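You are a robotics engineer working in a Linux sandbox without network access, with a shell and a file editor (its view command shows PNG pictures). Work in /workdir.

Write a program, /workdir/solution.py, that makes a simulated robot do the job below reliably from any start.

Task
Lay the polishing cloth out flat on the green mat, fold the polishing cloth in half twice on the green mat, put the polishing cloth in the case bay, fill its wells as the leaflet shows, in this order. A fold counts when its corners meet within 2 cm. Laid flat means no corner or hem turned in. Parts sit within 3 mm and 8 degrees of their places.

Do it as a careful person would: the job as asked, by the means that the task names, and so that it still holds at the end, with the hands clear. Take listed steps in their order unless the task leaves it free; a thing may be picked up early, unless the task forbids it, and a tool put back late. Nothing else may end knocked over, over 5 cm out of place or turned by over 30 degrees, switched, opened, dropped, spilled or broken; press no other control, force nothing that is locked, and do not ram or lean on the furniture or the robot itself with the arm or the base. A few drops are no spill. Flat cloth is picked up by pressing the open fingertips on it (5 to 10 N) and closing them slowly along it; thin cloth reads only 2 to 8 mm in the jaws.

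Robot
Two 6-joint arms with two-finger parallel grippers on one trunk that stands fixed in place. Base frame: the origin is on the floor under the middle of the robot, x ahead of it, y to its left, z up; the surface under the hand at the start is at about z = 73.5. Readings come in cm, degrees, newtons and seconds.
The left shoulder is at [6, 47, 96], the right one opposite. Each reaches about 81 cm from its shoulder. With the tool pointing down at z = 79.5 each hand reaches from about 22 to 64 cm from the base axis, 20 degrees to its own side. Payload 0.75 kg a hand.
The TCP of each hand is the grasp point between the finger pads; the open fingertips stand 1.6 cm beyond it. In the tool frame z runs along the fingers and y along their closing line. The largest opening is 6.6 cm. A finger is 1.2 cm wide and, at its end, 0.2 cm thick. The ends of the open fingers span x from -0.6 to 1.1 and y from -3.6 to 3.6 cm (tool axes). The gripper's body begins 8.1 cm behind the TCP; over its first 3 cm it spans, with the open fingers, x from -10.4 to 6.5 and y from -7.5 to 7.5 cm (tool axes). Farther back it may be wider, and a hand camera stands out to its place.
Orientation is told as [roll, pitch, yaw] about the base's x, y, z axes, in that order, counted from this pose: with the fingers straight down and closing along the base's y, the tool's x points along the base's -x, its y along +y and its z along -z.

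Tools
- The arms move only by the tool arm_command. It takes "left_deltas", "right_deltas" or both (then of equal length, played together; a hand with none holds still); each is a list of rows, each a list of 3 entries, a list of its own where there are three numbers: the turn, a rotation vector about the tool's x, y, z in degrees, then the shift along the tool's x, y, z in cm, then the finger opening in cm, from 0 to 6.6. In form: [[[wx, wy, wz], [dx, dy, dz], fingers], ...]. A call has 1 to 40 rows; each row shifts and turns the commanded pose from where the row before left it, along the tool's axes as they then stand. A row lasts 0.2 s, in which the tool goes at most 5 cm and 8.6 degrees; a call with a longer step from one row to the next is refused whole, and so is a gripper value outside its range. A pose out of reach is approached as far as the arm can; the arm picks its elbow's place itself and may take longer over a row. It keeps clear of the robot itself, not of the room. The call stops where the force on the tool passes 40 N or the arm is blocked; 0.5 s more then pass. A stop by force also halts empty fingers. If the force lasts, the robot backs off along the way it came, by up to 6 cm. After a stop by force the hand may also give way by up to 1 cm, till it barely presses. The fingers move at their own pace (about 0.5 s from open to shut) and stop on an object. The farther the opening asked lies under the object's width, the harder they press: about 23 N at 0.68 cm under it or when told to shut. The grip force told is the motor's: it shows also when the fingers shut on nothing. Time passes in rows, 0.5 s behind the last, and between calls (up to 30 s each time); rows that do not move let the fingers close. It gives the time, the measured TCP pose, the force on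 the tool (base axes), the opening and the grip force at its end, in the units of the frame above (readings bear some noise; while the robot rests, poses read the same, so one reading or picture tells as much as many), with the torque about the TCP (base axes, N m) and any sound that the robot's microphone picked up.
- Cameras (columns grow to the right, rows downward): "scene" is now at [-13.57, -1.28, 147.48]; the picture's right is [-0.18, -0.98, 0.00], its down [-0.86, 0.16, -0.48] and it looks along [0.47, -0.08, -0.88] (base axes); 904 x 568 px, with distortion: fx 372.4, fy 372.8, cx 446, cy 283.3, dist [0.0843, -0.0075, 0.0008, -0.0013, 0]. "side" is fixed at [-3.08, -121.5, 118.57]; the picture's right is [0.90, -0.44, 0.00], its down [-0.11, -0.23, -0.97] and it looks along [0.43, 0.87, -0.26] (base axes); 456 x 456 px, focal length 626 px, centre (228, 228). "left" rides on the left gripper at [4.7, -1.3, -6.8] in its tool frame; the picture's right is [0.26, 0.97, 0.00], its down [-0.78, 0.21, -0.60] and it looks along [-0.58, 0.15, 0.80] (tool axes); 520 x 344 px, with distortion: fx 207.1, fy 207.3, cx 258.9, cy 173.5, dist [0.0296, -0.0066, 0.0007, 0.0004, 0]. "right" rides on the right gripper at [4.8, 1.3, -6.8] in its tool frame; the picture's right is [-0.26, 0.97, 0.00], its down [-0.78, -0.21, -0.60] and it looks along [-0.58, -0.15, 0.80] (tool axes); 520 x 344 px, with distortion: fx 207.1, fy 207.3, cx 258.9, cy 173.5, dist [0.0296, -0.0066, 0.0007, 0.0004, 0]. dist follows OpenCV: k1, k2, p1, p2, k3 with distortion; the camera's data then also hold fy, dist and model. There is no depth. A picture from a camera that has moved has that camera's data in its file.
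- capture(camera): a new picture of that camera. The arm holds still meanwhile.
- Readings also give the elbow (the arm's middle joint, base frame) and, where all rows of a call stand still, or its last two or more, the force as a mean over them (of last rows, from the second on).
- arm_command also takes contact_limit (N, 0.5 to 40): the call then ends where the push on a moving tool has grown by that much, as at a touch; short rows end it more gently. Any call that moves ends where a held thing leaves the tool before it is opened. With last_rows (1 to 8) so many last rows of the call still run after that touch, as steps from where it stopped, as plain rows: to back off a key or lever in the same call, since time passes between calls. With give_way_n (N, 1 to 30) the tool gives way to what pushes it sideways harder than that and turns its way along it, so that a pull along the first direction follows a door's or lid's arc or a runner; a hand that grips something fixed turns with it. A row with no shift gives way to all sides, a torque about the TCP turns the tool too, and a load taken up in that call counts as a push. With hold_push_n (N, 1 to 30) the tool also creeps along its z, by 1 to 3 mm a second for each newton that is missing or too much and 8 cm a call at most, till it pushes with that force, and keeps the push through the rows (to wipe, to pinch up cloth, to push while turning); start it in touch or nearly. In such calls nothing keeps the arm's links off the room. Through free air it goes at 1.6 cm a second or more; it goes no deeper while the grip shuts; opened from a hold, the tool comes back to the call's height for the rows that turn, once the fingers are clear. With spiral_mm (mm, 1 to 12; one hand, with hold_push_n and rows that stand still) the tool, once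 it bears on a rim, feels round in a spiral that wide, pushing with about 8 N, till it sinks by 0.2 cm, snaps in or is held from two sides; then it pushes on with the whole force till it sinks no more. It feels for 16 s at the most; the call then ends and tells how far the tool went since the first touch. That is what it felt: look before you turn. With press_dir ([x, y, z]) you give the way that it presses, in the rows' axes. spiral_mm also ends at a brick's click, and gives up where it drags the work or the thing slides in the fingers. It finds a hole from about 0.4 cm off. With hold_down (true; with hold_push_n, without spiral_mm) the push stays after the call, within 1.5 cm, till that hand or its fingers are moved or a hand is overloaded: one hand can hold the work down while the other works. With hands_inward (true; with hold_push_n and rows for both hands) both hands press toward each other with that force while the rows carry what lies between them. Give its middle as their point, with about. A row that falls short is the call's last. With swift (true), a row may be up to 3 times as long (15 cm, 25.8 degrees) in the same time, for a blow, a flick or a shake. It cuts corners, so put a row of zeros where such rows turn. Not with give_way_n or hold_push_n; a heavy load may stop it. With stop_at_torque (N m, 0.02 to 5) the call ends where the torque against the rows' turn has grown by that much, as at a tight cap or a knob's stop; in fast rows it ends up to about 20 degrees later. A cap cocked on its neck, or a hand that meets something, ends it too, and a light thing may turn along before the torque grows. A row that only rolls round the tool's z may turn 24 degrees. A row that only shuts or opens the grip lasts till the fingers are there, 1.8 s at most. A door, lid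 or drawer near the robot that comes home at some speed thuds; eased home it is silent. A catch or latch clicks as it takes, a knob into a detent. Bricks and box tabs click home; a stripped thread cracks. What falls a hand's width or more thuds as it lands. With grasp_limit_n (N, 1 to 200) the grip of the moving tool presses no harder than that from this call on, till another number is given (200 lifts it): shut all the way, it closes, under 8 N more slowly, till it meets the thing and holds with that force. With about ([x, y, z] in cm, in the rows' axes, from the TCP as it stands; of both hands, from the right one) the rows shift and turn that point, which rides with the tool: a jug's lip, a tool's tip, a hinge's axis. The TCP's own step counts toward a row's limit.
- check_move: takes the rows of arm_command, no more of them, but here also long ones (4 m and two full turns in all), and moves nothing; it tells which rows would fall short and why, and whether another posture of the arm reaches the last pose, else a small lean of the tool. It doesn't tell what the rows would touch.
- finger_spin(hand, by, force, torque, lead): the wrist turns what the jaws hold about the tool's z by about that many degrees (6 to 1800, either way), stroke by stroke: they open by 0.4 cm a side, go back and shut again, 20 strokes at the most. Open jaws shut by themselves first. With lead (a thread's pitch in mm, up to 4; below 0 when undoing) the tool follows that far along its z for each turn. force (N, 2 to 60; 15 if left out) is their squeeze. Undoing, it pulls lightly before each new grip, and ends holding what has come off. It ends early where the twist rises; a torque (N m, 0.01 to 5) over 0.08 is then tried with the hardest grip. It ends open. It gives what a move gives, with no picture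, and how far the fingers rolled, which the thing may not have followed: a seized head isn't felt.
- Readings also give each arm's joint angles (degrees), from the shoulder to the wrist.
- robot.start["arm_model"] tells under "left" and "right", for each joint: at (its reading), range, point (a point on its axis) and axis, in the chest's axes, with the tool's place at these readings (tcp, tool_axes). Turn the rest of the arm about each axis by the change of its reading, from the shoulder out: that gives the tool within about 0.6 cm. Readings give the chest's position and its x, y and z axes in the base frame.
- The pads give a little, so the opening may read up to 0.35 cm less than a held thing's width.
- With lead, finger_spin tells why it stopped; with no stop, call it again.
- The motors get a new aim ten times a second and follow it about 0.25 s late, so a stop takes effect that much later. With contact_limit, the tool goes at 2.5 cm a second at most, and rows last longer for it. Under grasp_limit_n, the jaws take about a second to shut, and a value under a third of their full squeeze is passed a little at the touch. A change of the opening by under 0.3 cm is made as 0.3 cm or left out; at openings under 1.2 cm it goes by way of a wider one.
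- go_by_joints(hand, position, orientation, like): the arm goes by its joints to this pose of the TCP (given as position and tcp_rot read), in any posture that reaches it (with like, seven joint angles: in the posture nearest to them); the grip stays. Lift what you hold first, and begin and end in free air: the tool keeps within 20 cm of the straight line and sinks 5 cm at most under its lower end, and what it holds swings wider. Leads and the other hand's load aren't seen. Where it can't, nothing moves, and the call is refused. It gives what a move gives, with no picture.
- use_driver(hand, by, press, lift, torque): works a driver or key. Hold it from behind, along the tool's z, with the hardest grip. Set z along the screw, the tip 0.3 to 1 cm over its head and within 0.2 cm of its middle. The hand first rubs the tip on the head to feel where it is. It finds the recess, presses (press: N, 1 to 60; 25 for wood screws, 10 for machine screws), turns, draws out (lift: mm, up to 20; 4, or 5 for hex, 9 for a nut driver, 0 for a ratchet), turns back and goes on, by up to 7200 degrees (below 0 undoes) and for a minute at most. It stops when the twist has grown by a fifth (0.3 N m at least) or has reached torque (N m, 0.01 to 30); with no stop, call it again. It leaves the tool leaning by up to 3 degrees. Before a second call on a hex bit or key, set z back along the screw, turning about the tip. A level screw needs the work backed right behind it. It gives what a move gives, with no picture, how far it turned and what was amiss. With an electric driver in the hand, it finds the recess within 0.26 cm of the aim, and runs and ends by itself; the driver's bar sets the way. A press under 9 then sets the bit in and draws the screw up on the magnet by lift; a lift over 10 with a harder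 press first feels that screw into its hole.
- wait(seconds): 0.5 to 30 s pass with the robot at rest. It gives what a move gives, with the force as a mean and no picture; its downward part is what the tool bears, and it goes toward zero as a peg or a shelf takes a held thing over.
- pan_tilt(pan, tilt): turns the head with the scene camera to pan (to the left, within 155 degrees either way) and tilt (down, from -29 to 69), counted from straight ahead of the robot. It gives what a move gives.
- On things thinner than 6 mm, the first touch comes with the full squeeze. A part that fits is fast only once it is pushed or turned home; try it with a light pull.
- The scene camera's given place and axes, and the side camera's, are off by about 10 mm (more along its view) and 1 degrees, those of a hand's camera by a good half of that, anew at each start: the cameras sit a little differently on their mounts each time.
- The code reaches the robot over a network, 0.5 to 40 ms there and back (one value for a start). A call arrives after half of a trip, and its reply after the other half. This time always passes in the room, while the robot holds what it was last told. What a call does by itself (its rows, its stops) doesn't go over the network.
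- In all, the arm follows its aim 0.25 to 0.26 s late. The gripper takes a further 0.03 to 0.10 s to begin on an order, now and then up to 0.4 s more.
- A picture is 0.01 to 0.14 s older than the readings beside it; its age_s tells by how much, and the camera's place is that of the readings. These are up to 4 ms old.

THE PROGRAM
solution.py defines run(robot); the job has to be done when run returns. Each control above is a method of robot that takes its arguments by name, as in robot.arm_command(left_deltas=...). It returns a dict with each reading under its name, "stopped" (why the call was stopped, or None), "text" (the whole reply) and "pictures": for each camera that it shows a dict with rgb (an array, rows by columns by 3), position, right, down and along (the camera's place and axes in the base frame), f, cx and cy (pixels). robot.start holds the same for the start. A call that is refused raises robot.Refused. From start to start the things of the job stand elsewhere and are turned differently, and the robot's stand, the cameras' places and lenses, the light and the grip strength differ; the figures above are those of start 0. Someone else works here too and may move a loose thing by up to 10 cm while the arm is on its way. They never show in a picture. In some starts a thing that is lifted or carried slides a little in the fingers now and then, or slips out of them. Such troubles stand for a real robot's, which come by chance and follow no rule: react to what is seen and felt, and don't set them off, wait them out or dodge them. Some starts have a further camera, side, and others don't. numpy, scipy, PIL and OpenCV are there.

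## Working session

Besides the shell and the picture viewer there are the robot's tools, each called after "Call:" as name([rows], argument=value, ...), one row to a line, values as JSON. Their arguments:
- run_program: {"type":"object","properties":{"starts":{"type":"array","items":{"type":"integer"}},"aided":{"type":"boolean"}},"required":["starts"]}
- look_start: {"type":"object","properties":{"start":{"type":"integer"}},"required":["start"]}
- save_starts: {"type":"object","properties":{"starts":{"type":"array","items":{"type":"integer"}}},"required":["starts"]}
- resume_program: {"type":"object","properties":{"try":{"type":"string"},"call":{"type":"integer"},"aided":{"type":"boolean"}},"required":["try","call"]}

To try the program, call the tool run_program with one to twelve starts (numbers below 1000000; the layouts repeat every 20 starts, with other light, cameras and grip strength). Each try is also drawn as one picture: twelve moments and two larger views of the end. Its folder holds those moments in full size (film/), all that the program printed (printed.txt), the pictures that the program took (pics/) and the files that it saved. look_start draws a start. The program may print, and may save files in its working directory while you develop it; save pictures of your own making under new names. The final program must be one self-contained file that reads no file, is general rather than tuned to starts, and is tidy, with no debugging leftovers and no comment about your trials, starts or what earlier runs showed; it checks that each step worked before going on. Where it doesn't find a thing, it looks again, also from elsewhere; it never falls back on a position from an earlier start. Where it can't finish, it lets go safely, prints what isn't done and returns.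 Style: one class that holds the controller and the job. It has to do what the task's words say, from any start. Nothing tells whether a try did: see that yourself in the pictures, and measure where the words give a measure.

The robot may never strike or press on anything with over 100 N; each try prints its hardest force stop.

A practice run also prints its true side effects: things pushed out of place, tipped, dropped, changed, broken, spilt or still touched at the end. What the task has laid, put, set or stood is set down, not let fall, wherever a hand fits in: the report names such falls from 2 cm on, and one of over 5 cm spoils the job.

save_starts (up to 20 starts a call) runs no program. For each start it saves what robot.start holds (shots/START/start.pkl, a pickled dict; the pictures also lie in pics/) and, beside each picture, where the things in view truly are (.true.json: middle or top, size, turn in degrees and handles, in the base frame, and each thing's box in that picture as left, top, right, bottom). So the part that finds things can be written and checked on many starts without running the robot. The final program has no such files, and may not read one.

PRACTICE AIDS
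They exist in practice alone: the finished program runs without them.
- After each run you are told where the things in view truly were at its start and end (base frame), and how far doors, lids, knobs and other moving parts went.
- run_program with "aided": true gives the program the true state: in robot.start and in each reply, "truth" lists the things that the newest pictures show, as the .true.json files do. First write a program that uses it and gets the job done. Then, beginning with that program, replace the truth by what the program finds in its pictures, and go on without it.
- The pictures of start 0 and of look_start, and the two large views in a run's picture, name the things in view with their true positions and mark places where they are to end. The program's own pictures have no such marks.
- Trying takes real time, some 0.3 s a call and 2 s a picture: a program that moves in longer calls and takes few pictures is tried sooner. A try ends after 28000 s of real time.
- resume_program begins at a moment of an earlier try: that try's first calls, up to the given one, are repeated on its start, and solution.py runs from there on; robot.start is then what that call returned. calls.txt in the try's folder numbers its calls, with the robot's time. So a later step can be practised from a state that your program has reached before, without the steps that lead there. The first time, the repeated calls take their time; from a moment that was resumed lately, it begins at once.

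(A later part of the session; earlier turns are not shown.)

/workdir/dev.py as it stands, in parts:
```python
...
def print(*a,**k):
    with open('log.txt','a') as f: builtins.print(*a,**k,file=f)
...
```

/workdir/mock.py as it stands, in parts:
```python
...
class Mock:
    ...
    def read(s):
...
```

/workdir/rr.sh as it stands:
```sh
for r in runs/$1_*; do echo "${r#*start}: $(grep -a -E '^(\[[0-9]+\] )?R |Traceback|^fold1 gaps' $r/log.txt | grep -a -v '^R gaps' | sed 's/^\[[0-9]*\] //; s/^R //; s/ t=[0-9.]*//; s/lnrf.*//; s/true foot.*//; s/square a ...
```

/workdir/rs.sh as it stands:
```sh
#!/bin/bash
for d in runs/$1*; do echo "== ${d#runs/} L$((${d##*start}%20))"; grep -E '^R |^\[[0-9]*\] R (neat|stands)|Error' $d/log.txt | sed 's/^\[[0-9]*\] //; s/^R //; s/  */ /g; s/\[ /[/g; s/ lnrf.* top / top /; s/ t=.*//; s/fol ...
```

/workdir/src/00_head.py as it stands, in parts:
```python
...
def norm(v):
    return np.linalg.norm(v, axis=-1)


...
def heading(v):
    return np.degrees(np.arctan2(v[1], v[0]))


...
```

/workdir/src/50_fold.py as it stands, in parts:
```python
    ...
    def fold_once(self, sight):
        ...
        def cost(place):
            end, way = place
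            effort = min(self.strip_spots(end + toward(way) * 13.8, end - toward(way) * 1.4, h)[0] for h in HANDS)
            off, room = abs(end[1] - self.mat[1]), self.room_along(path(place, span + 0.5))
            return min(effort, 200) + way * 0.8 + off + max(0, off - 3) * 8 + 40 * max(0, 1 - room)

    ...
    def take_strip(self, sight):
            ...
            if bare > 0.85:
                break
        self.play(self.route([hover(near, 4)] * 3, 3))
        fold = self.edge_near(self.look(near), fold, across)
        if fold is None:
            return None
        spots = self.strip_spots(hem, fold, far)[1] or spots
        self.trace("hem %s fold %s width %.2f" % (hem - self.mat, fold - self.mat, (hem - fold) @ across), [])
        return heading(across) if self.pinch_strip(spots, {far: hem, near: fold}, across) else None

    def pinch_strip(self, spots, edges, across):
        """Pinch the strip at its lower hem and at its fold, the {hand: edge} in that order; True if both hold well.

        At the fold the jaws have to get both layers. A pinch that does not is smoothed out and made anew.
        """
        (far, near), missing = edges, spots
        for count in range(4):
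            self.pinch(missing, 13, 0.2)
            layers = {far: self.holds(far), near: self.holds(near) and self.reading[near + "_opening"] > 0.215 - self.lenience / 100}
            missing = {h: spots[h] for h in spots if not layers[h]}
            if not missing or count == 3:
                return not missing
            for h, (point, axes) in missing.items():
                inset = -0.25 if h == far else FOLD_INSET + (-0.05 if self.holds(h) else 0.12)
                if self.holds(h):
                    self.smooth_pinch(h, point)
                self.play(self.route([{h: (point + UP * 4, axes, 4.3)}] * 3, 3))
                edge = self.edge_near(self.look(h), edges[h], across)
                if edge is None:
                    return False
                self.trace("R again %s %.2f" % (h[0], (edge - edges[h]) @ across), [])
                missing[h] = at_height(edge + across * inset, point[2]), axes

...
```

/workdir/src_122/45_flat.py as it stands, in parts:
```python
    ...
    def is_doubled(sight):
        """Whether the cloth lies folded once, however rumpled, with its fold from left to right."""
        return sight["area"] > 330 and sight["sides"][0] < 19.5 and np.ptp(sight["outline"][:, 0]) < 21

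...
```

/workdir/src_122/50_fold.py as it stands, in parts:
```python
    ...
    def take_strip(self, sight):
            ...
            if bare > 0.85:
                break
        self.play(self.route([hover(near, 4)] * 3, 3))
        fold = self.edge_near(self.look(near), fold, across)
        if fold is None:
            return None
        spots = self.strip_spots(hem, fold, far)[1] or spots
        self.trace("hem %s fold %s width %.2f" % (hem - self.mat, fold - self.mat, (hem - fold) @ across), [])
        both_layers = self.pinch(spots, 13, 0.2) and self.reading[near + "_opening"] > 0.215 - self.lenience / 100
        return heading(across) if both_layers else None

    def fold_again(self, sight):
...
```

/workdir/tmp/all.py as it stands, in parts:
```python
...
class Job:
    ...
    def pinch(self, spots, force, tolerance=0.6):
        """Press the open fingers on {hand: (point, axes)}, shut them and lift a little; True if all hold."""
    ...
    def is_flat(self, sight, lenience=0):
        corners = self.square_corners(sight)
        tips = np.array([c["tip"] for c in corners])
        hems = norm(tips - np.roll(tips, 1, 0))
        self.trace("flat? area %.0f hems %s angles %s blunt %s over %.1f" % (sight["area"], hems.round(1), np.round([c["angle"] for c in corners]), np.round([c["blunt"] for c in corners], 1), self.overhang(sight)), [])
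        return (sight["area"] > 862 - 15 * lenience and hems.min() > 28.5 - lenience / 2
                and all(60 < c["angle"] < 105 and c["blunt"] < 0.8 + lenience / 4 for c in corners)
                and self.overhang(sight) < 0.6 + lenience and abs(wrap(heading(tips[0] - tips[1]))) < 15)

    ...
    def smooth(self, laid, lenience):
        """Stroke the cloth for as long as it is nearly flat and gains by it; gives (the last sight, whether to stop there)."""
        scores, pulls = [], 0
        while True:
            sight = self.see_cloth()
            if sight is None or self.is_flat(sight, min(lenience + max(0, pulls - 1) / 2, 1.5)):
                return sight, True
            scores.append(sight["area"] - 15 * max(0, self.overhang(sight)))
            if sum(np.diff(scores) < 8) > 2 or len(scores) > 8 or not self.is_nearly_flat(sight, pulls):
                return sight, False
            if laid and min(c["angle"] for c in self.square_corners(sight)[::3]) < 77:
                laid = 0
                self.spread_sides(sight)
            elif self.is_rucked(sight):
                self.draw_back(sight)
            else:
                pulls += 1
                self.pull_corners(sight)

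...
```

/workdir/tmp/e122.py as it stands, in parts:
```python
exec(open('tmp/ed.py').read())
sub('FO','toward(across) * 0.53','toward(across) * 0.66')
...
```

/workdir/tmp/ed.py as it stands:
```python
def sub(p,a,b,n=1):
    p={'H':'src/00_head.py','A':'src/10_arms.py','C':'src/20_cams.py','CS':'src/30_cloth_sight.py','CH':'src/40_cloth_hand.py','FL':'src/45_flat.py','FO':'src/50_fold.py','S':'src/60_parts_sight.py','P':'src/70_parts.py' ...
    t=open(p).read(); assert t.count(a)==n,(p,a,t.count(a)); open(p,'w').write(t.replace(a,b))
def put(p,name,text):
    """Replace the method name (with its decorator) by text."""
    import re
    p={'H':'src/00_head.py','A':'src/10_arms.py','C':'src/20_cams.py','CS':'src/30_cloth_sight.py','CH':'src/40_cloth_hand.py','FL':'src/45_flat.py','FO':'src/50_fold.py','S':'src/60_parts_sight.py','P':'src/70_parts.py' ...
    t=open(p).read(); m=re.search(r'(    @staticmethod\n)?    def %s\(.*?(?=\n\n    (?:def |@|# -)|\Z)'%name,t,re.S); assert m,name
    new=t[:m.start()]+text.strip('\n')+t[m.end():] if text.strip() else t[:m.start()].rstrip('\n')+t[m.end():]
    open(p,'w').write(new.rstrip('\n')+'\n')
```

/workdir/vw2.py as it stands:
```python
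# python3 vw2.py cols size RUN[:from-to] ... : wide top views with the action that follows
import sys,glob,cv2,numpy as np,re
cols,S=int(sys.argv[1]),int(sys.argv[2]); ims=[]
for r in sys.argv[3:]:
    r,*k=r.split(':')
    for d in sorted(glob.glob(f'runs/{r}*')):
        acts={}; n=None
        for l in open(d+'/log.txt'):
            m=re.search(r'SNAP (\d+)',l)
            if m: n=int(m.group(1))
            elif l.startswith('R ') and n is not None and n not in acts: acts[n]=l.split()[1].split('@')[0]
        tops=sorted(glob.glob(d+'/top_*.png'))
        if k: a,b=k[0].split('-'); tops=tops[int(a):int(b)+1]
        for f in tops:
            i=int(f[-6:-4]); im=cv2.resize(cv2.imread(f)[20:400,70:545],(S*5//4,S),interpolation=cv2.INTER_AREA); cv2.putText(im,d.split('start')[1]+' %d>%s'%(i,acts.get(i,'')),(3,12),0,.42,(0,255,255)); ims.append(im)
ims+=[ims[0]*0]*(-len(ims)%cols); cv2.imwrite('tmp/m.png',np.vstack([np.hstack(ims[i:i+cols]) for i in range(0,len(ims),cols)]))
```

```bash
cd /workdir && ./rr.sh 124 1500; grep -a -h "^square along" runs/124_*/log.txt; A=""; for r in runs/124_*; do n=$(grep -a "^R fold_once" $r/log.txt | head -1 | sed 's/.*#//'); [ -n "$n" ] && A="$A ${r#runs/}:$n-$((n+1))"; done; python3 vw2.py 6 250 $A
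```

```text
869: draw|A@93/28.4|spread|flat@125 a865 |strip at [-10.3   1. ] 10 cost 22|F1 True 0.23/0.23 a448 [15.4 30.3]  @164 #4|g 2.1 1.0|bare 1.15|q l0.23 r0.23|forced|again r -0.14|q r0.30|sq|F2 True 0.30 a228 [15.2 15.5] SP 2.31 @261 #5|stow True 0.38 a236 [15.7 15.8] SP 2.30 @296 #6|in bay: area 236|neat? step 0.33 angle 87 blunt 0.3 sides [15.3 15.6]|MEET True|timeout|

870: draw|draw|draw|draw|A-fail@192/-|A-fail@238/41.1|draw|timeout|

871: draw|draw|A@142/35.2|B@204/27.7|pull|flat@242 a873 |strip at [-16.4  -3. ] 0 cost 18|F1 True 0.22/0.27 a441 [15.2 29.9]  @280 #6|g 0.1 0.4|bare 1.50|q l0.00 r0.22|forced|again l -0.42|again r -0.12|q l0.16 r0.24|sq|F2 True 0.16/0.24 a249 [16.  18.7] SP 8.51 @376 #7|timeout|

880: draw|draw|A@135/32.6|draw|draw|draw|A-fail@296/38.7|timeout|

882: draw|A@89/28.6|spread|flat@123 a867 |strip at [-12.1  -3. ] 0 cost 17|F1 True 0.25/0.29 a444 [15.3 30.1]  @160 #4|g 0.7 1.4|bare 1.20|q l0.15 r0.25|forced|again r -0.19|q r0.29|sq|F2 True 0.29 a223 [15.1 15.4] SP 2.14 @238 #5|stow True 0.42 a232 [15.6 16. ] SP 1.69 @270 #6|in bay: area 232|neat? step 0.32 angle 89 blunt 0.3 sides [15.2 15.4]|MEET True|timeout|

884: draw|A@102/29.3|pull|flat@132 a882 |strip at [-16.6   3. ] 0 cost 29|F1 True 0.21/0.21 a447 [15.3 30.2]  @171 #4|g 0.7 0.6|bare 1.25|q l0.13 r0.00|again r 0.58|q r0.00|again r 0.93|q r0.26|sq|F2 True 0.26 a246 [16.2 17.5] SP 2.85 @265 #5|timeout|

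886: draw|A@92/27.9|pull|flat@120 a870 |strip at [-12.6   0. ] 0 cost 13|F1 True 0.23 a445 [15.2 30.2]  @170 #4|g 0.8 0.3|bare 1.45|q l0.76 r0.23|forced|again r -0.19|q r0.28|again l -1.69|q l0.76|sq|F2 True 0.76 a247 [16.3 20.8] SP 13.75 @272 #5|timeout|

894: draw|A@96/26.4|spread|pull|pull|flat@185 a856 |strip at [-8.9 -3. ] 10 cost 65|F1 True 0.27/0.22 a440 [15.2 30.2]  @224 #6|g 0.2 0.5|bare 1.65|q l0.73 r0.24|forced|again r 0.65|q r0.24|sq|F2 True 0.24 a221 [14.9 16.8] SP 2.98 @304 #7|timeout|

895: draw|A@97/27.8|spread|pull|pull|flat@190 a856 |strip at [-14.1  -2. ] 10 cost 24|F1 True 0.24/0.28 a443 [15.2 30.3]  @230 #6|g 0.4 0.4|bare 1.50|q l0.16 r0.24|forced|again r 0.58|q r0.28|sq|F2 True 0.28 a214 [15.2 15.7] SP 3.01 @306 #7|stow False 0.00 a214 [15.3 15.4] SP 3.07 @329 #8|timeout|

896: draw|A@96/28.5|spread|pull|pull|pull|flat@218 a855 |strip at [-16.6   1. ] 0 cost 14|F1 True 0.24 a440 [14.9 31. ]  @271 #7|g 0.6 2.0|timeout|

898: draw|A@93/28.5|spread|pull|flat@152 a876 |strip at [-16.6   3. ] 0 cost 22|F1 True 0.26/0.22 a445 [15.1 30.1]  @191 #5|g 0.9 0.3|bare 1.10|q l0.19 r0.24|forced|again r 0.13|q r0.26|sq|F2 True 0.26 a225 [15.5 15.7] SP 2.62 @272 #6|stow False 0.19 a217 [15.2 15.9] SP 2.41 @299 #7|timeout|

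899: draw|A@95/28.4|spread|flat@127 a863 |strip at [-16.6   3. ] 0 cost 26|F1 True 0.23/0.25 a441 [15.1 30. ]  @166 #4|g 0.8 0.4|bare 1.30|q l0.25 r0.18|again r 1.11|q r0.25|sq|F2 True 0.25 a221 [15.2 16.1] SP 5.33 @243 #5|stow False 0.00 a221 [15.1 16.2] SP 5.17 @266 #6|timeout|

square along [ 0.5 -0.8  0.7 -0.3] out [ 0.7 -1.2 -0.2  0.8]
square along [ 3.8 -2.6 -3.8  2.6] out [-1.7  0.1  2.1 -0.6]
square along [ 0.3  0.1  0.5 -0.8] out [ 0.4 -0.5 -0.4  0.4]
square along [ 1.5 -1.3 -1.2  1. ] out [ 0.2  0.1 -0.7  0.5]
square along [-6.4 -4.6  5.   6. ] out [ 2.8  1.7 -1.5 -3.1]
square along [-0.4  0.3  0.9 -0.8] out [ 1.  -1.  -1.3  1.1]
square along [ 1.2  0.  -1.8  0.6] out [ 0.2 -0.2  0.  -0.2]
square along [-0.  -0.4  0.8 -0.4] out [ 0.8  0.1 -1.5  0.8]
square along [ 1.9  0.4 -2.4  0.1] out [ 1.  -0.1 -2.1  1. ]
```

View /workdir/tmp/m.png

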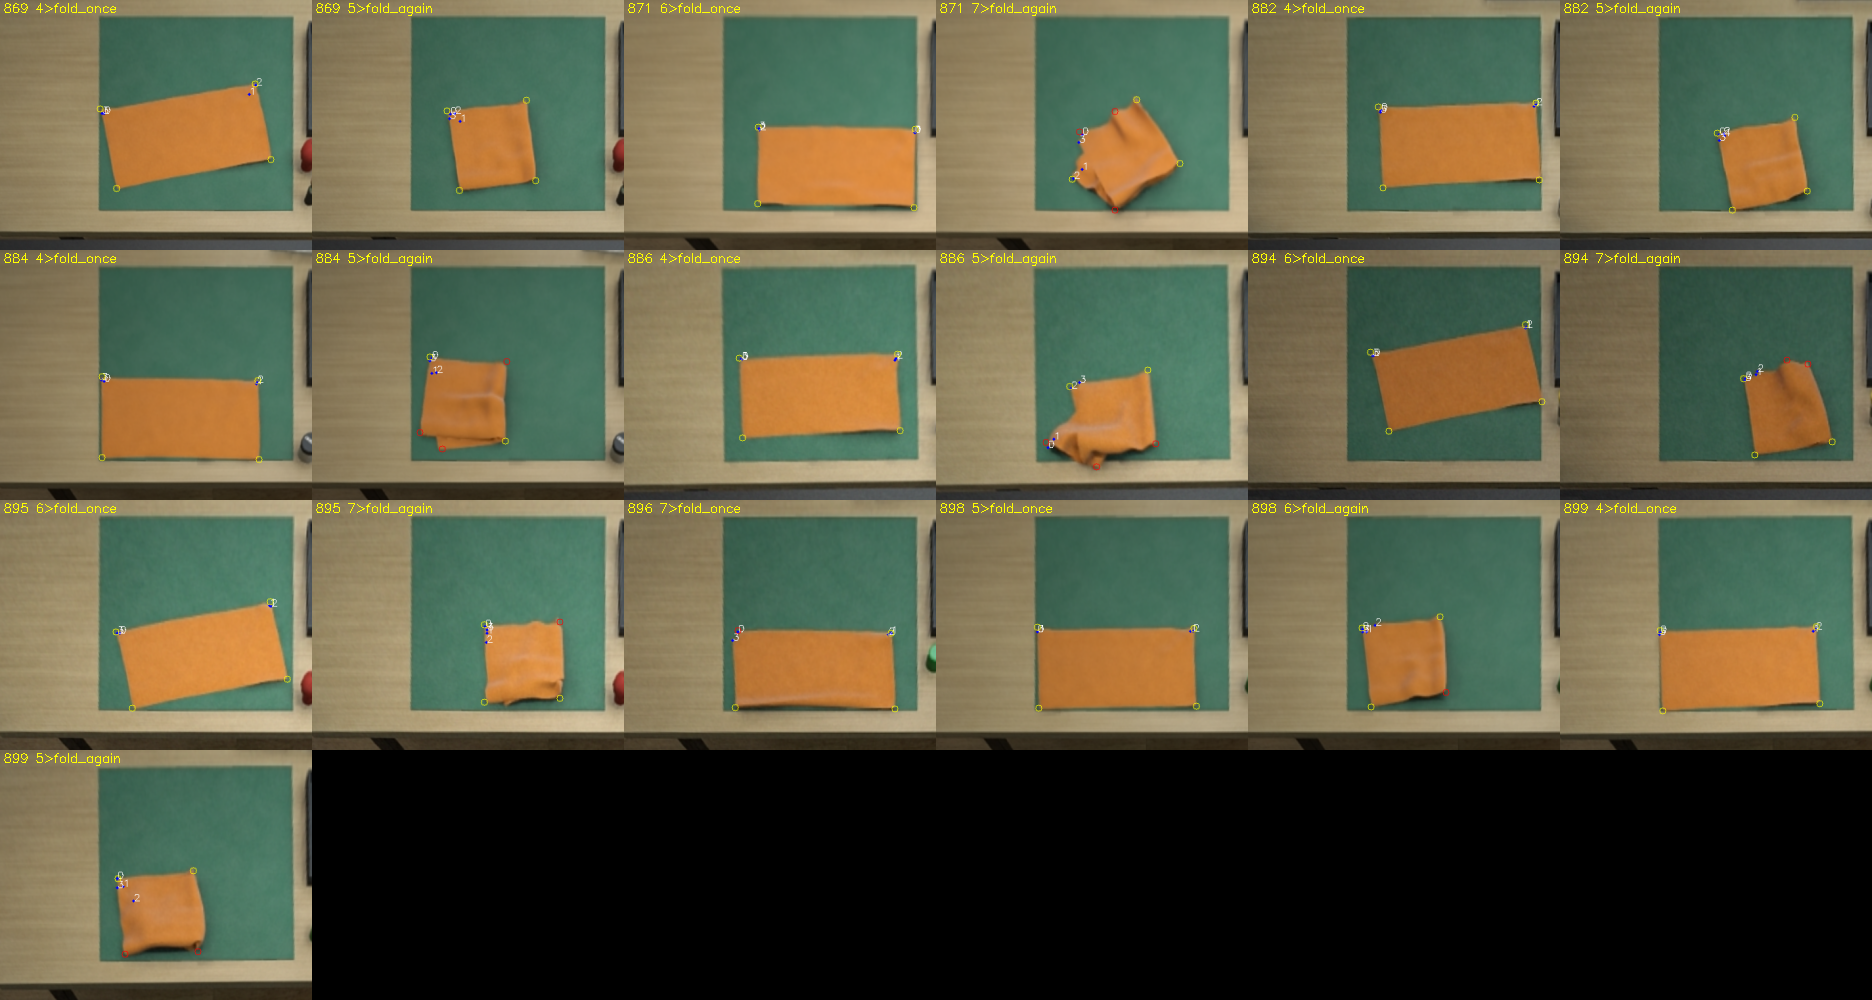

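```bash
cd /workdir && grep -a -h "^    area\|\] hem None\|\] hem (" runs/124_start870/log.txt runs/124_start880/log.txt | cut -c1-50 | head -14 | paste - -; for s in 871 861; do echo $s; grep -a "flat? \|^R [ABpsdb]\|SNAP" runs/123_start$s/log.txt | sed 's/^\[[0-9]*\] //; s/ t=.*//; s/flat? area /a/; s/SNAP \([0-9]*\).*/#\1/' | tr '\n' ' ' | sed 's/ #/\n#/g' | cut -c1-150 | awk -F'[ a]+' '{ if ($2>780) print }' | head -28; done; python3 vw2.py 10 150 123_start871:8-13 123_start871:16-40 123_start861:2-17 123_start861:26-37
```

```text
    area 188 sides 13.8 20.5 over 12.5 | [ 2.9 11.	[19] hem None t=28.1
    area 341 sides 16.0 35.6 over 3.7 | [-3.3 22.4	[39] hem None t=53.9
    area 396 sides 18.4 36.4 over 4.7 | [-1.  23.3	[62] hem None t=90.1
    area 353 sides 16.1 34.7 over 3.3 | [ 0.7 22.3	[84] hem None t=125.5
    area 294 sides 13.8 38.0 over 1.3 | [10.8 19.8	[106] hem (np.float64(6.4), np.float64(-1.0)) t=16
    area 291 sides 13.4 36.9 over 0.1 | [10.7 11.1	[143] hem (np.float64(6.9), np.float64(-1.0)) t=20
    area 185 sides 13.8 21.1 over -4.8 | [-8.2 -7.	[186] hem None t=258.3
871
861
```

View /workdir/tmp/m.png

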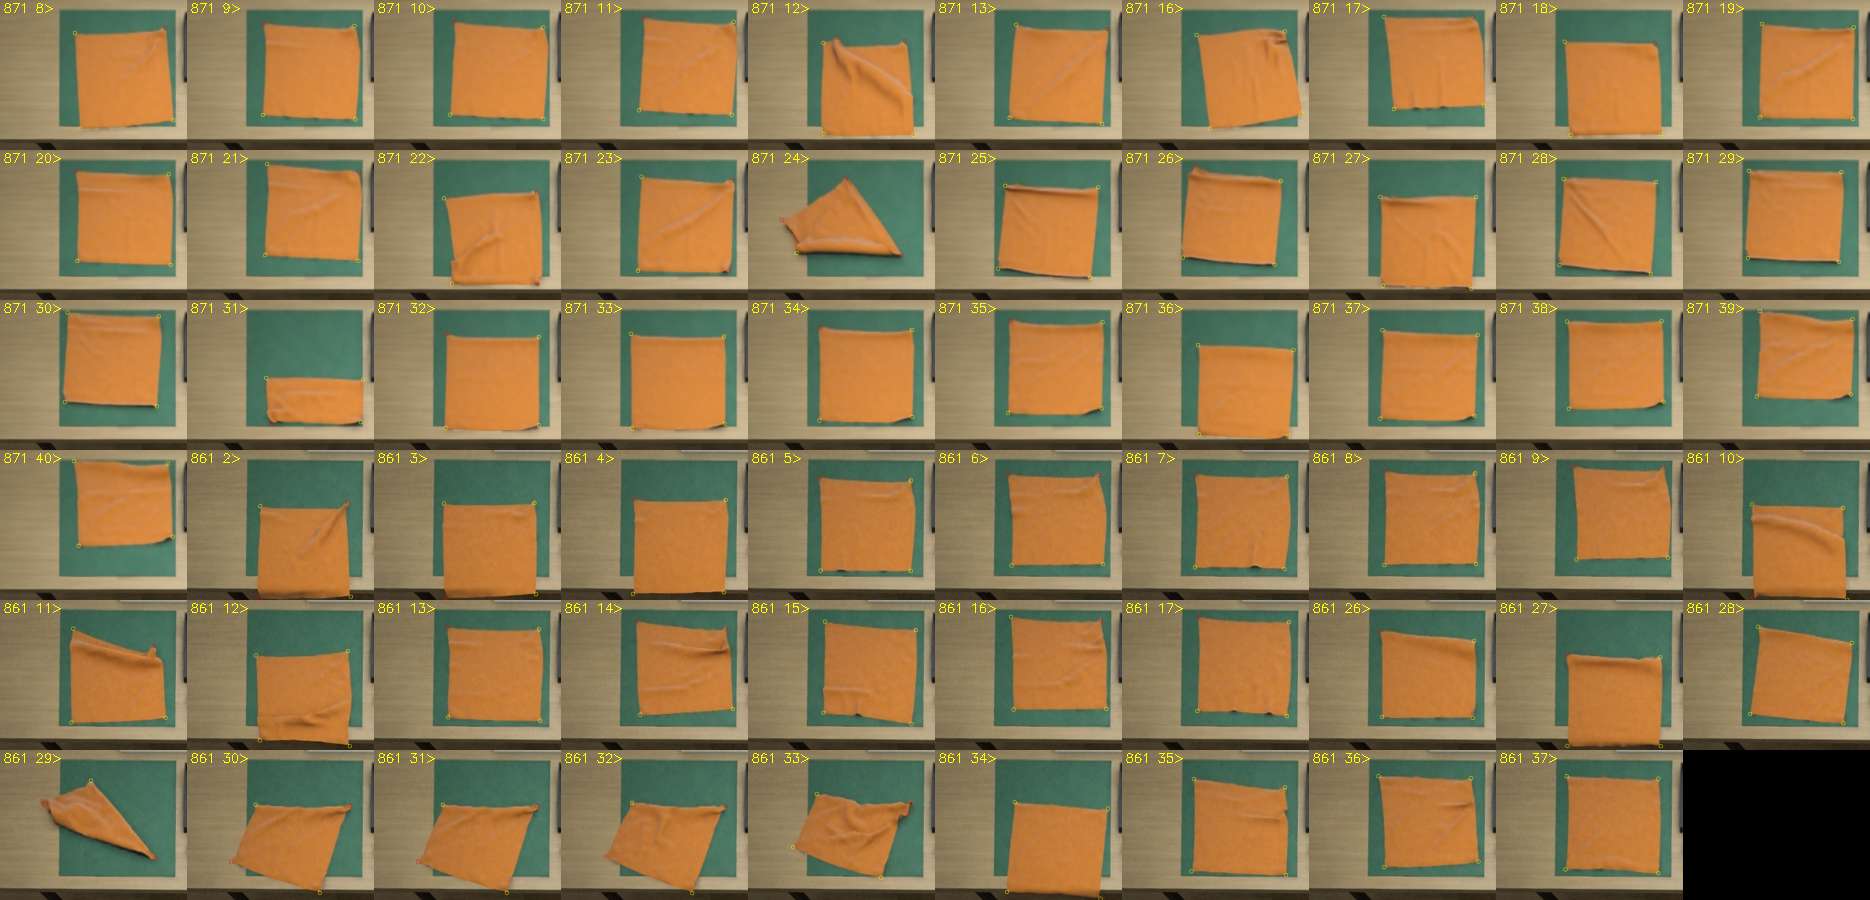

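```bash
cd /workdir && cat > tmp/fl.py <<'EOF'
import re,sys
for r in sys.argv[1:]:
    print(r); k=None; out=[]
    for l in open('runs/%s/log.txt'%r,errors='ignore'):
        m=re.search(r'SNAP (\d+)',l)
        if m: k=m[1]
        m=re.search(r'flat\? area (\d+) hems \[(.*?)\] angles \[(.*?)\] blunt \[(.*?)\] over (\S+)',l)
        if m and int(m[1])>815: out.append('#%s a%s h[%s] an[%s] b[%s] o%s'%(k,m[1],' '.join(m[2].split()),' '.join(m[3].replace('.','').split()),' '.join(m[4].split()),m[5]))
        elif l.startswith('R ') and out and '->' not in out[-1] and out[-1].startswith('#%s '%k): out[-1]+=' -> '+l[2:14].strip()
    print('\n'.join(out))
EOF
python3 tmp/fl.py 123_start871 123_start861 123_start869; for r in runs/12[2-4]_*; do grep -a -A40 "^R flat@" $r/log.txt | grep -a "^R flat@\|^R fold_once\|^fold1 gaps" | sed 's/lnrf.*//; s/over.*//; s/^R //; s/fold_once True [0-9./]*//; s/@[0-9]* #[0-9]*//' | tr '\n' ' ' | sed 's/flat@/\n/g' | grep -a gaps; done | awk '{print $2,$3,$4,$5,$6,$(NF-1),$NF}' | sort | paste - - -
```

```text
123_start871
#None a865 h[29.6 29.8 29.4 28.8] an[86 92 93 83] b[0.4 0.3 0.4 0.5] o0.9 -> pull
#None a850 h[29. 28.9 29. 29.8] an[77 89 96 90] b[0.7 0.3 0.3 0.6] o-1.3 -> pull
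#None a859 h[29.5 29.6 28.9 30.1] an[77 92 98 82] b[0.7 0.3 0.3 0.8] o-1.0 -> flat@187 a85
#None a864 h[28.8 30.2 29.7 29.5] an[82 92 93 79] b[0.5 0.3 0.4 0.8] o0.6 -> pull
#None a857 h[29. 29.2 29.5 29.6] an[75 90 94 92] b[0.7 0.4 0.3 0.6] o-0.8 -> spread
#None a858 h[28.4 29.6 29.6 29.] an[76 91 94 101] b[0.7 0.3 0.3 0.4] o-0.6 -> pull
#None a853 h[28.7 29.4 29.5 29.4] an[76 91 94 89] b[0.6 0.3 0.3 0.6] o0.1 -> B@465/28.3
#None a867 h[29.3 29.6 29.4 30.] an[84 102 89 81] b[0.5 0.1 0.3 0.7] o-0.8 -> flat@495 a86
#None a842 h[28. 29.9 29.4 26.5] an[80 97 101 109] b[0.6 0.3 0. 0.4] o1.2 -> pull
#None a840 h[28.3 29.5 28.7 28.3] an[80 97 94 119] b[0.6 0.3 0.4 0.3] o-0.1 -> B@744/29.5
#None a856 h[28.7 29.7 28.8 28.6] an[84 96 89 114] b[0.4 0. 0.2 0.5] o2.9 -> pull
#None a855 h[29.2 29.6 29.6 28.9] an[86 96 90 90] b[0.4 0.2 0.3 0.6] o-1.1 -> pull
#None a850 h[29.7 28.6 29.6 28.7] an[78 96 93 101] b[0.6 0.2 0.2 0.5] o-0.9 -> pull
#None a842 h[29.4 28.9 29.7 27.7] an[83 97 88 115] b[0.6 0.2 0.3 0.5] o-0.4 -> B@875/27.5
#None a820 h[29.4 27.1 27.1 28.7] an[80 101 119 88] b[0.6 0.1 0.1 0.8] o2.6 -> pull
#None a860 h[28.4 29.8 28.7 28.7] an[86 95 116 77] b[0.4 0.2 0.1 0.9] o-0.6 -> draw
#None a819 h[29.5 26.3 29.3 28.8] an[103 95 96 82] b[0.3 0.5 0.3 0.4] o0.5 -> pull
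#None a829 h[27.5 29.1 29.3 26.6] an[111 97 98 101] b[0.2 0.3 0.2 0.2] o-0.3 -> B@1079/26.9
#None a840 h[30.4 28.2 28.2 29.] an[85 99 84 90] b[0.5 0.4 0.3 0.4] o4.0 -> pull
#None a845 h[29.4 27.3 29.1 28.9] an[97 101 88 95] b[0.3 0.5 0.3 0.3] o-0.9 -> pull
#None a847 h[29.4 27.7 29. 28.4] an[90 106 92 98] b[0.4 0.4 0.3 0.2] o-1.0 -> pull
#None a847 h[29. 28.5 29.2 28.5] an[88 103 90 98] b[0.6 0.5 0.3 0.2] o-1.0 -> flat@1167 a8
#None a863 h[29.4 30. 29.7 27.8] an[76 98 109 86] b[0.6 0.2 0.3 0.3] o1.3 -> spread
#None a866 h[29.7 30. 29.5 27.6] an[79 96 109 89] b[0.6 0.3 0.2 0.2] o1.1 -> pull
#None a856 h[29. 29.3 29.6 27.7] an[76 95 105 87] b[0.8 0.3 0.3 0.3] o-1.1 -> pull
#None a846 h[28.9 29.2 29.7 27.4] an[77 94 106 85] b[0.8 0.4 0.3 0.3] o-2.1 -> B@1402/28.4
#None a844 h[30.3 28.2 28.4 27.1] an[86 102 109 99] b[0.4 0.1 0.1 0.4] o4.1 -> pull
#None a821 h[30.3 28. 29.8 25.7] an[80 95 112 88] b[0.5 0.2 0.1 0.4] o-1.8 -> pull
123_start861
#None a862 h[28.7 30. 28.6 29.] an[89 104 91 89] b[0.4 0.6 0.3 0.] o7.2 -> pull
#None a862 h[29.4 30. 28.9 29.2] an[76 85 99 95] b[0.7 0.4 0.2 0.1] o5.9 -> pull
#None a839 h[29.1 29.8 28.6 28.7] an[78 90 96 86] b[0.7 0.3 0.3 0.1] o-1.6 -> pull
#None a826 h[28.8 29. 29.1 28.3] an[78 90 97 88] b[0.7 0.3 0.3 0.1] o-1.4 -> back
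#None a844 h[29.3 29.7 28.4 29.3] an[78 88 95 93] b[0.7 0.3 0.3 0.1] o-2.2 -> pull
#None a838 h[28.7 30. 29.1 28.6] an[76 87 96 86] b[0.8 0.4 0.3 0.1] o-1.6 -> pull
#None a827 h[28.9 29.7 29. 28.4] an[75 87 98 81] b[0.8 0.4 0.3 0.2] o-0.5 -> B@341/29.1
#None a843 h[28.8 29.4 30. 29.2] an[85 79 80 92] b[0.5 0.6 0.6 0.1] o7.2 -> pull
#None a846 h[29.2 28.6 29.3 28.9] an[78 99 93 97] b[0.7 0.1 0.1 0.1] o-1.8 -> pull
#None a834 h[29. 29. 28.2 29.6] an[81 97 91 98] b[0.6 0.1 0.3 0.1] o-1.1 -> pull
#None a829 h[28.4 29.3 29.6 27.9] an[80 91 91 92] b[0.6 0.2 0.3 0.] o-1.1 -> back
#None a843 h[28.9 29.9 28.4 29.7] an[78 89 90 96] b[0.7 0.4 0.2 0.1] o-2.1 -> flat@550 a84
#None a820 h[30. 27.6 28. 27.1] an[89 88 106 109] b[0.4 0.1 0.1 0.3] o3.5 -> pull
#None a836 h[29.5 28.5 29.6 28.2] an[79 95 77 100] b[0.8 0.6 0.4 0.2] o6.7 -> pull
#None a838 h[29.7 28.4 29.8 28.6] an[88 98 85 78] b[0.3 0.2 0.6 0.5] o6.9 -> pull
#None a826 h[29.1 29.2 29.9 27.7] an[83 81 93 82] b[0.3 0.6 0.2 0.4] o-0.6 -> pull
#None a852 h[29.2 29.5 29.6 30.] an[80 82 92 84] b[0.4 0.5 0.3 0.5] o-1.1 -> flat@1318 a8
123_start869
#None a829 h[28.4 29.9 29.5 28.7] an[83 91 95 38] b[0.3 0.2 0.3 0.1] o0.6 -> spread
#None a866 h[29.5 29.9 29.4 29.2] an[86 87 94 82] b[0.2 0.4 0.3 0.2] o0.1 -> flat@120 a86
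#None a828 h[28.3 29.8 29.7 29.8] an[90 92 95 27] b[0.2 0.3 0.3 0.5] o0.1 -> B@305/28.7
#None a862 h[30.3 28.2 28.9 28.8] an[87 96 109 93] b[0.4 0.1 0.4 0.1] o3.4 -> pull
#None a866 h[29.7 29.4 29.6 29.2] an[88 91 106 87] b[0.5 0.2 0.2 0.2] o-0.9 -> pull
#None a867 h[29.8 29.6 29.6 28.9] an[85 90 105 85] b[0.6 0.2 0.2 0.3] o-0.9 -> pull
#None a864 h[29.4 29.5 29.8 29.1] an[87 91 101 88] b[0.5 0.2 0.3 0.2] o-0.8 -> flat@678 a86
#None a850 h[29.2 29.2 29.6 28.9] an[78 91 98 97] b[0.4 0.2 0.2 0.1] o1.3 -> pull
#None a844 h[29.8 29. 29.5 29.1] an[82 92 96 78] b[0.4 0.2 0.2 0.4] o-0.5 -> pull
#None a856 h[29.3 29.6 29.7 29.3] an[84 92 98 78] b[0.4 0.3 0.2 0.4] o-0.6 -> flat@874 a85
a845 a439 [16. 30.6] fold1 3.1 1.5	a855 a440 [14.9 31. ] 0.6 2.0	a856 a440 [15.2 30.2] fold1 0.2 0.5
a856 a443 [15.2 30.3] fold1 0.4 0.4	a857 a439 [15. 30.8] fold1 0.8 0.5	a862 a442 [14.9 30.5] fold1 0.7 0.9
a863 a441 [15.1 30. ] 0.8 0.4	a863 a443 [15. 30.3] fold1 0.7 0.8	a865 a446 [15.1 30.3] fold1 0.9 0.3
a865 a448 [15.4 30.3] fold1 2.1 1.0	a867 a444 [15.3 30.1] fold1 0.7 1.4	a870 a445 [15.1 30.3] fold1 1.0 0.5
a870 a445 [15.2 30.2] fold1 0.8 0.3	a870 a445 [15.3 31. ] 1.5 0.8	a870 a446 [15. 30.4] fold1 1.1 0.9
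a871 a440 [15.1 30. ] 0.8 0.4	a871 a446 [15.2 30.3] fold1 0.6 0.3	a873 a441 [15.2 29.9] fold1 0.1 0.4
a873 a442 [15.2 30.2] fold1 1.5 0.9	a873 a445 [15. 30.4] fold1 0.8 0.5	a874 a447 [15.1 30.7] fold1 1.0 1.1
a875 a446 [15. 30.2] fold1 0.5 0.7	a876 a438 [14.9 30.1] fold1 0.7 0.4	a876 a445 [15.1 30.1] fold1 0.9 0.3
a876 a447 [15.2 30.3] fold1 0.8 0.4	a876 a449 [15.1 30.2] fold1 2.3 0.4	a879 a442 [15.1 30.1] fold1 0.8 0.5
a882 a447 [15.3 30.2] fold1 0.7 0.6		
```

```bash
cd /workdir && cp src/50_fold.py tmp/50_repinch.py && python3 - <<'EOF'
exec(open('tmp/ed.py').read())
put('FO','pinch_strip','')
put('CH','smooth_pinch','')
sub('FO','''        return heading(across) if self.pinch_strip(spots, {far: hem, near: fold}, across) else None
''','''        both_layers = self.pinch(spots, 13, 0.2) and self.reading[near + "_opening"] > 0.215 - self.lenience / 100
        return heading(across) if both_layers else None
''')
sub('FO','+ way * 0.8 +','+ way * 1.4 +')
sub('FL','''        return sight["area"] > 330 and sight["sides"][0] < 19.5 and np.ptp(sight["outline"][:, 0]) < 21''',
'''        depth = 26.5 if sight["area"] > 0.85 * np.prod(sight["sides"]) else 21
        return sight["area"] > 330 and sight["sides"][0] < 19.5 and np.ptp(sight["outline"][:, 0]) < depth''')
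sub('FL','min(lenience + max(0, pulls - 1) / 2, 1.5)','min(lenience + max(pulls > 0, pulls - 1) / 2, 1.5)')
EOF
diff <(cat src_122/50_fold.py src_122/40*.py) <(cat src/50_fold.py src/40*.py) | grep -c '^[<>]'
cat > tmp/gap.py <<'EOF'
import re,glob,ast,numpy as np
rows=[]
for r in sorted(glob.glob('runs/1[0-2][0-9]_start*')):
    try: L=open(r+'/log.txt',errors='ignore').read().split('\n')
    except: continue
    sn=[(i,m[1],np.array(ast.literal_eval(m[2]))) for i,l in enumerate(L) for m in [re.search(r'SNAP (\d+) see t=\S+ (\[\[.*\]\])',l)] if m]
    for i,l in enumerate(L):
        if not l.startswith('R fold_once True'): continue
        pre=[x for x in sn if x[0]<i]
        if len(pre)<2: continue
        (j,k,a),(_,_,b)=pre[-2:]
        fl=next((x for x in L[j:i] if 'flat? area' in x),''); m=re.search(r'area (\d+) hems \[(.*?)\] angles \[(.*?)\] blunt \[(.*?)\]',fl)
        if not m: continue
        sd=re.search(r'a(\d+) \[(.*?)\]',l); w,ln=map(float,sd[2].split())
        if not(428<int(sd[1])<456 and w<15.75 and ln<30.95): continue
        an=np.array(m[3].split(),float); bl=np.array(m[4].split(),float)
        order=np.argsort([np.degrees(np.arctan2(*(p-a.mean(0))[1::-1]))%360 for p in a]) # FL NL NR FR
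        for side,(f,n) in (('L',(0,1)),('R',(3,2))):
            d=b[order[n]]-b[order[f]]
            rows.append((np.linalg.norm(d),r[5:8]+'_'+r[-3:],k,side,'near-far',d.round(1),'zflat n%.1f f%.1f'%(a[order[n],2],a[order[f],2]),'ang n%d f%d'%(an[n],an[f]),'bl n%.1f f%.1f'%(bl[n],bl[f]),'a'+m[1],'strip',sd[1],w,ln))
rows.sort(key=lambda r:-r[0]); print(len(rows))
for r in rows[:22]: print('%.1f'%r[0],*r[1:])
print(np.percentile([r[0] for r in rows],[25,50,75,90]))
print('near-far mean',np.mean([r[5] for r in rows],0), 'L',np.mean([r[5] for r in rows if r[3]=='L'],0),'R',np.mean([r[5] for r in rows if r[3]=='R'],0))
an=np.array([int(r[7].split()[1][1:]) for r in rows]); g=np.array([r[0] for r in rows])
for lo,hi in((60,88),(88,93),(93,97),(97,101),(101,110)): m=(an>=lo)&(an<hi); print(lo,hi,m.sum(),g[m].mean().round(2),(g[m]>1.5).sum())
EOF
python3 tmp/gap.py
```

```text
72
382
7.0 109_660 6 L near-far [-6.5 -2.7 -0.3] zflat n0.3 f0.9 ang n98 f96 bl n0.3 f0.1 a866 strip 431 14.8 30.7
4.6 121_813 13 L near-far [-4.2 -1.9 -0.2] zflat n1.5 f0.3 ang n98 f89 bl n0.3 f0.4 a885 strip 446 15.6 30.9
3.6 120_807 7 L near-far [-3.6 -0.4  0. ] zflat n0.3 f0.1 ang n87 f87 bl n0.4 f0.4 a874 strip 434 15.2 30.2
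3.0 121_813 13 R near-far [-2.6 -1.5 -0.4] zflat n0.4 f0.7 ang n90 f95 bl n0.2 f0.2 a885 strip 446 15.6 30.9
2.4 120_808 9 L near-far [-2.2 -0.8 -0.6] zflat n0.1 f0.6 ang n89 f83 bl n0.3 f0.3 a879 strip 432 14.7 30.7
2.3 114_776 3 R near-far [-1.4  0.8 -1.7] zflat n0.2 f0.7 ang n95 f83 bl n0.3 f0.2 a869 strip 450 15.2 30.5
2.3 113_759 3 R near-far [-0.6  2.2 -0.5] zflat n0.2 f0.6 ang n95 f77 bl n0.3 f0.4 a872 strip 440 15.0 30.2
2.3 104_547 4 R near-far [-1.5  1.6 -0.6] zflat n0.2 f0.6 ang n97 f79 bl n0.2 f0.2 a872 strip 445 15.3 30.2
2.3 122_846 8 R near-far [-1.6  1.4 -0.8] zflat n0.7 f0.7 ang n97 f82 bl n0.4 f0.3 a876 strip 449 15.1 30.2
2.2 114_767 3 R near-far [-1.   2.  -0.2] zflat n0.2 f0.2 ang n95 f74 bl n0.3 f0.5 a864 strip 443 15.1 30.2
2.2 111_707 3 R near-far [-1.5  1.6 -0.1] zflat n0.2 f0.2 ang n97 f78 bl n0.3 f0.4 a872 strip 449 15.4 30.3
2.1 124_869 3 R near-far [-1.7  1.2 -0.5] zflat n0.2 f0.8 ang n93 f84 bl n0.3 f0.1 a865 strip 448 15.4 30.3
2.1 111_711 4 L near-far [ 1.8 -1.1 -0.2] zflat n0.1 f0.2 ang n86 f84 bl n0.3 f0.4 a864 strip 439 15.2 30.8
2.0 113_758 4 L near-far [ 1.1 -1.7 -0.1] zflat n0.1 f0.1 ang n89 f84 bl n0.3 f0.5 a867 strip 444 15.1 30.9
1.8 114_779 3 R near-far [-0.1  1.  -1.5] zflat n0.2 f0.6 ang n95 f89 bl n0.3 f0.1 a866 strip 446 15.5 30.3
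1.6 120_808 9 R near-far [-1.4 -0.8  0.3] zflat n0.1 f0.1 ang n88 f91 bl n0.3 f0.2 a879 strip 432 14.7 30.7
1.6 105_571 5 L near-far [-1.6  0.1  0. ] zflat n0.1 f0.1 ang n93 f78 bl n0.2 f0.7 a875 strip 430 14.9 30.3
1.5 122_840 8 R near-far [ 1.3  0.5 -0.5] zflat n0.6 f0.1 ang n93 f88 bl n0.4 f0.5 a873 strip 442 15.2 30.2
1.5 103_537 5 R near-far [ 1.4 -0.4  0.2] zflat n0.3 f0.1 ang n91 f92 bl n0.2 f0.3 a881 strip 440 15.0 30.6
1.4 110_690 3 R near-far [-1.3 -0.1 -0.5] zflat n0.3 f1.0 ang n95 f85 bl n0.3 f0.2 a864 strip 433 14.9 30.2
1.4 124_882 3 L near-far [ 0.4 -0.2 -1.3] zflat n0.1 f1.2 ang n90 f77 bl n0.3 f0.5 a867 strip 444 15.3 30.1
1.3 109_660 6 R near-far [-1.1 -0.6  0.4] zflat n0.1 f0.1 ang n90 f86 bl n0.5 f0.7 a866 strip 431 14.8 30.7
[0.4472136  0.67082039 0.86023253 1.07191326]
near-far mean [-0.19031414 -0.06125654 -0.39973822] L [-0.13350785 -0.32251309 -0.31099476] R [-0.24712042  0.2        -0.48848168]
60 88 28 0.67 2
88 93 164 0.61 4
93 97 129 0.81 6
97 101 60 1.0 5
101 110 1 0.83 0
Traceback (most recent call last):
  File "<stdin>", line 9, in <module>
  File "<string>", line 3, in sub
AssertionError: ('src/45_flat.py', '        return sight["area"] > 330 and sight["sides"][0] < 19.5 and np.ptp(sight["outline"][:, 0]) < 21', 0)
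```

```bash
cd /workdir && ls src && grep -n "26.5" src/*.py && grep -n "pulls" src/*.py && cat build.py
```

```text
00_head.py
10_arms.py
20_cams.py
30_cloth_sight.py
40_cloth_hand.py
45_flat.py
50_fold.py
60_parts_sight.py
70_parts.py
90_job.py
src/45_flat.py:294:        return sight["area"] > 330 and sight["sides"][0] < 19.5 and np.ptp(sight["outline"][:, 0]) < 26.5
src/45_flat.py:342:        scores, pulls = [], 0
src/45_flat.py:345:            if sight is None or self.is_flat(sight, min(lenience + max(0, pulls - 1) / 2, 1.5)):
src/45_flat.py:348:            if sum(np.diff(scores) < 8) > 2 or len(scores) > 8 or not self.is_nearly_flat(sight, pulls):
src/45_flat.py:356:                pulls += 1
"""python3 build.py clean | log | dev EXP  ->  solution.py"""
import sys,glob,re
src=''.join(open(f).read() for f in sorted(glob.glob('/workdir/src/[0-9]*.py')))
def clean(t):
    t=re.sub(r'\n\n    def (trace|peek|debug)\(self[^\n]*\n        pass','',t)
    t=re.sub(r'\n +self\.(trace|peek|debug)\([^\n]*','',t)
    t=re.sub(r'\n +(log = \[\]|log\.append\([^\n]*|self\.(last_camera|across|rolls) = [^\n]*)','',t)
    return t
RUN='\n\ndef run(robot):\n    Job(robot).run()\n'
if sys.argv[1]=='clean': out=clean(src).rstrip('\n')+'\n'+RUN
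else:
    dev=open('/workdir/dev.py').read(); dev='import glob,sys,time,pickle\n'+dev[dev.index('np.set_printoptions'):]
    d=open('/workdir/tmp/exp_d.py').read().split('class Y')[0].split('\n',3)[3]
    e=open('/workdir/tmp/%s.py'%sys.argv[2]).read().split('\n',1)[1]
    out=src+'\n\n'+dev+'\n'+d+'\n'+e.replace('def run(robot):','def run_dev(robot):')+'''
def run(robot):
    return run_dev(robot)
'''
open('/workdir/solution.py','w').write(out); compile(out,'s','exec'); print(len(out.splitlines()),'lines')
```

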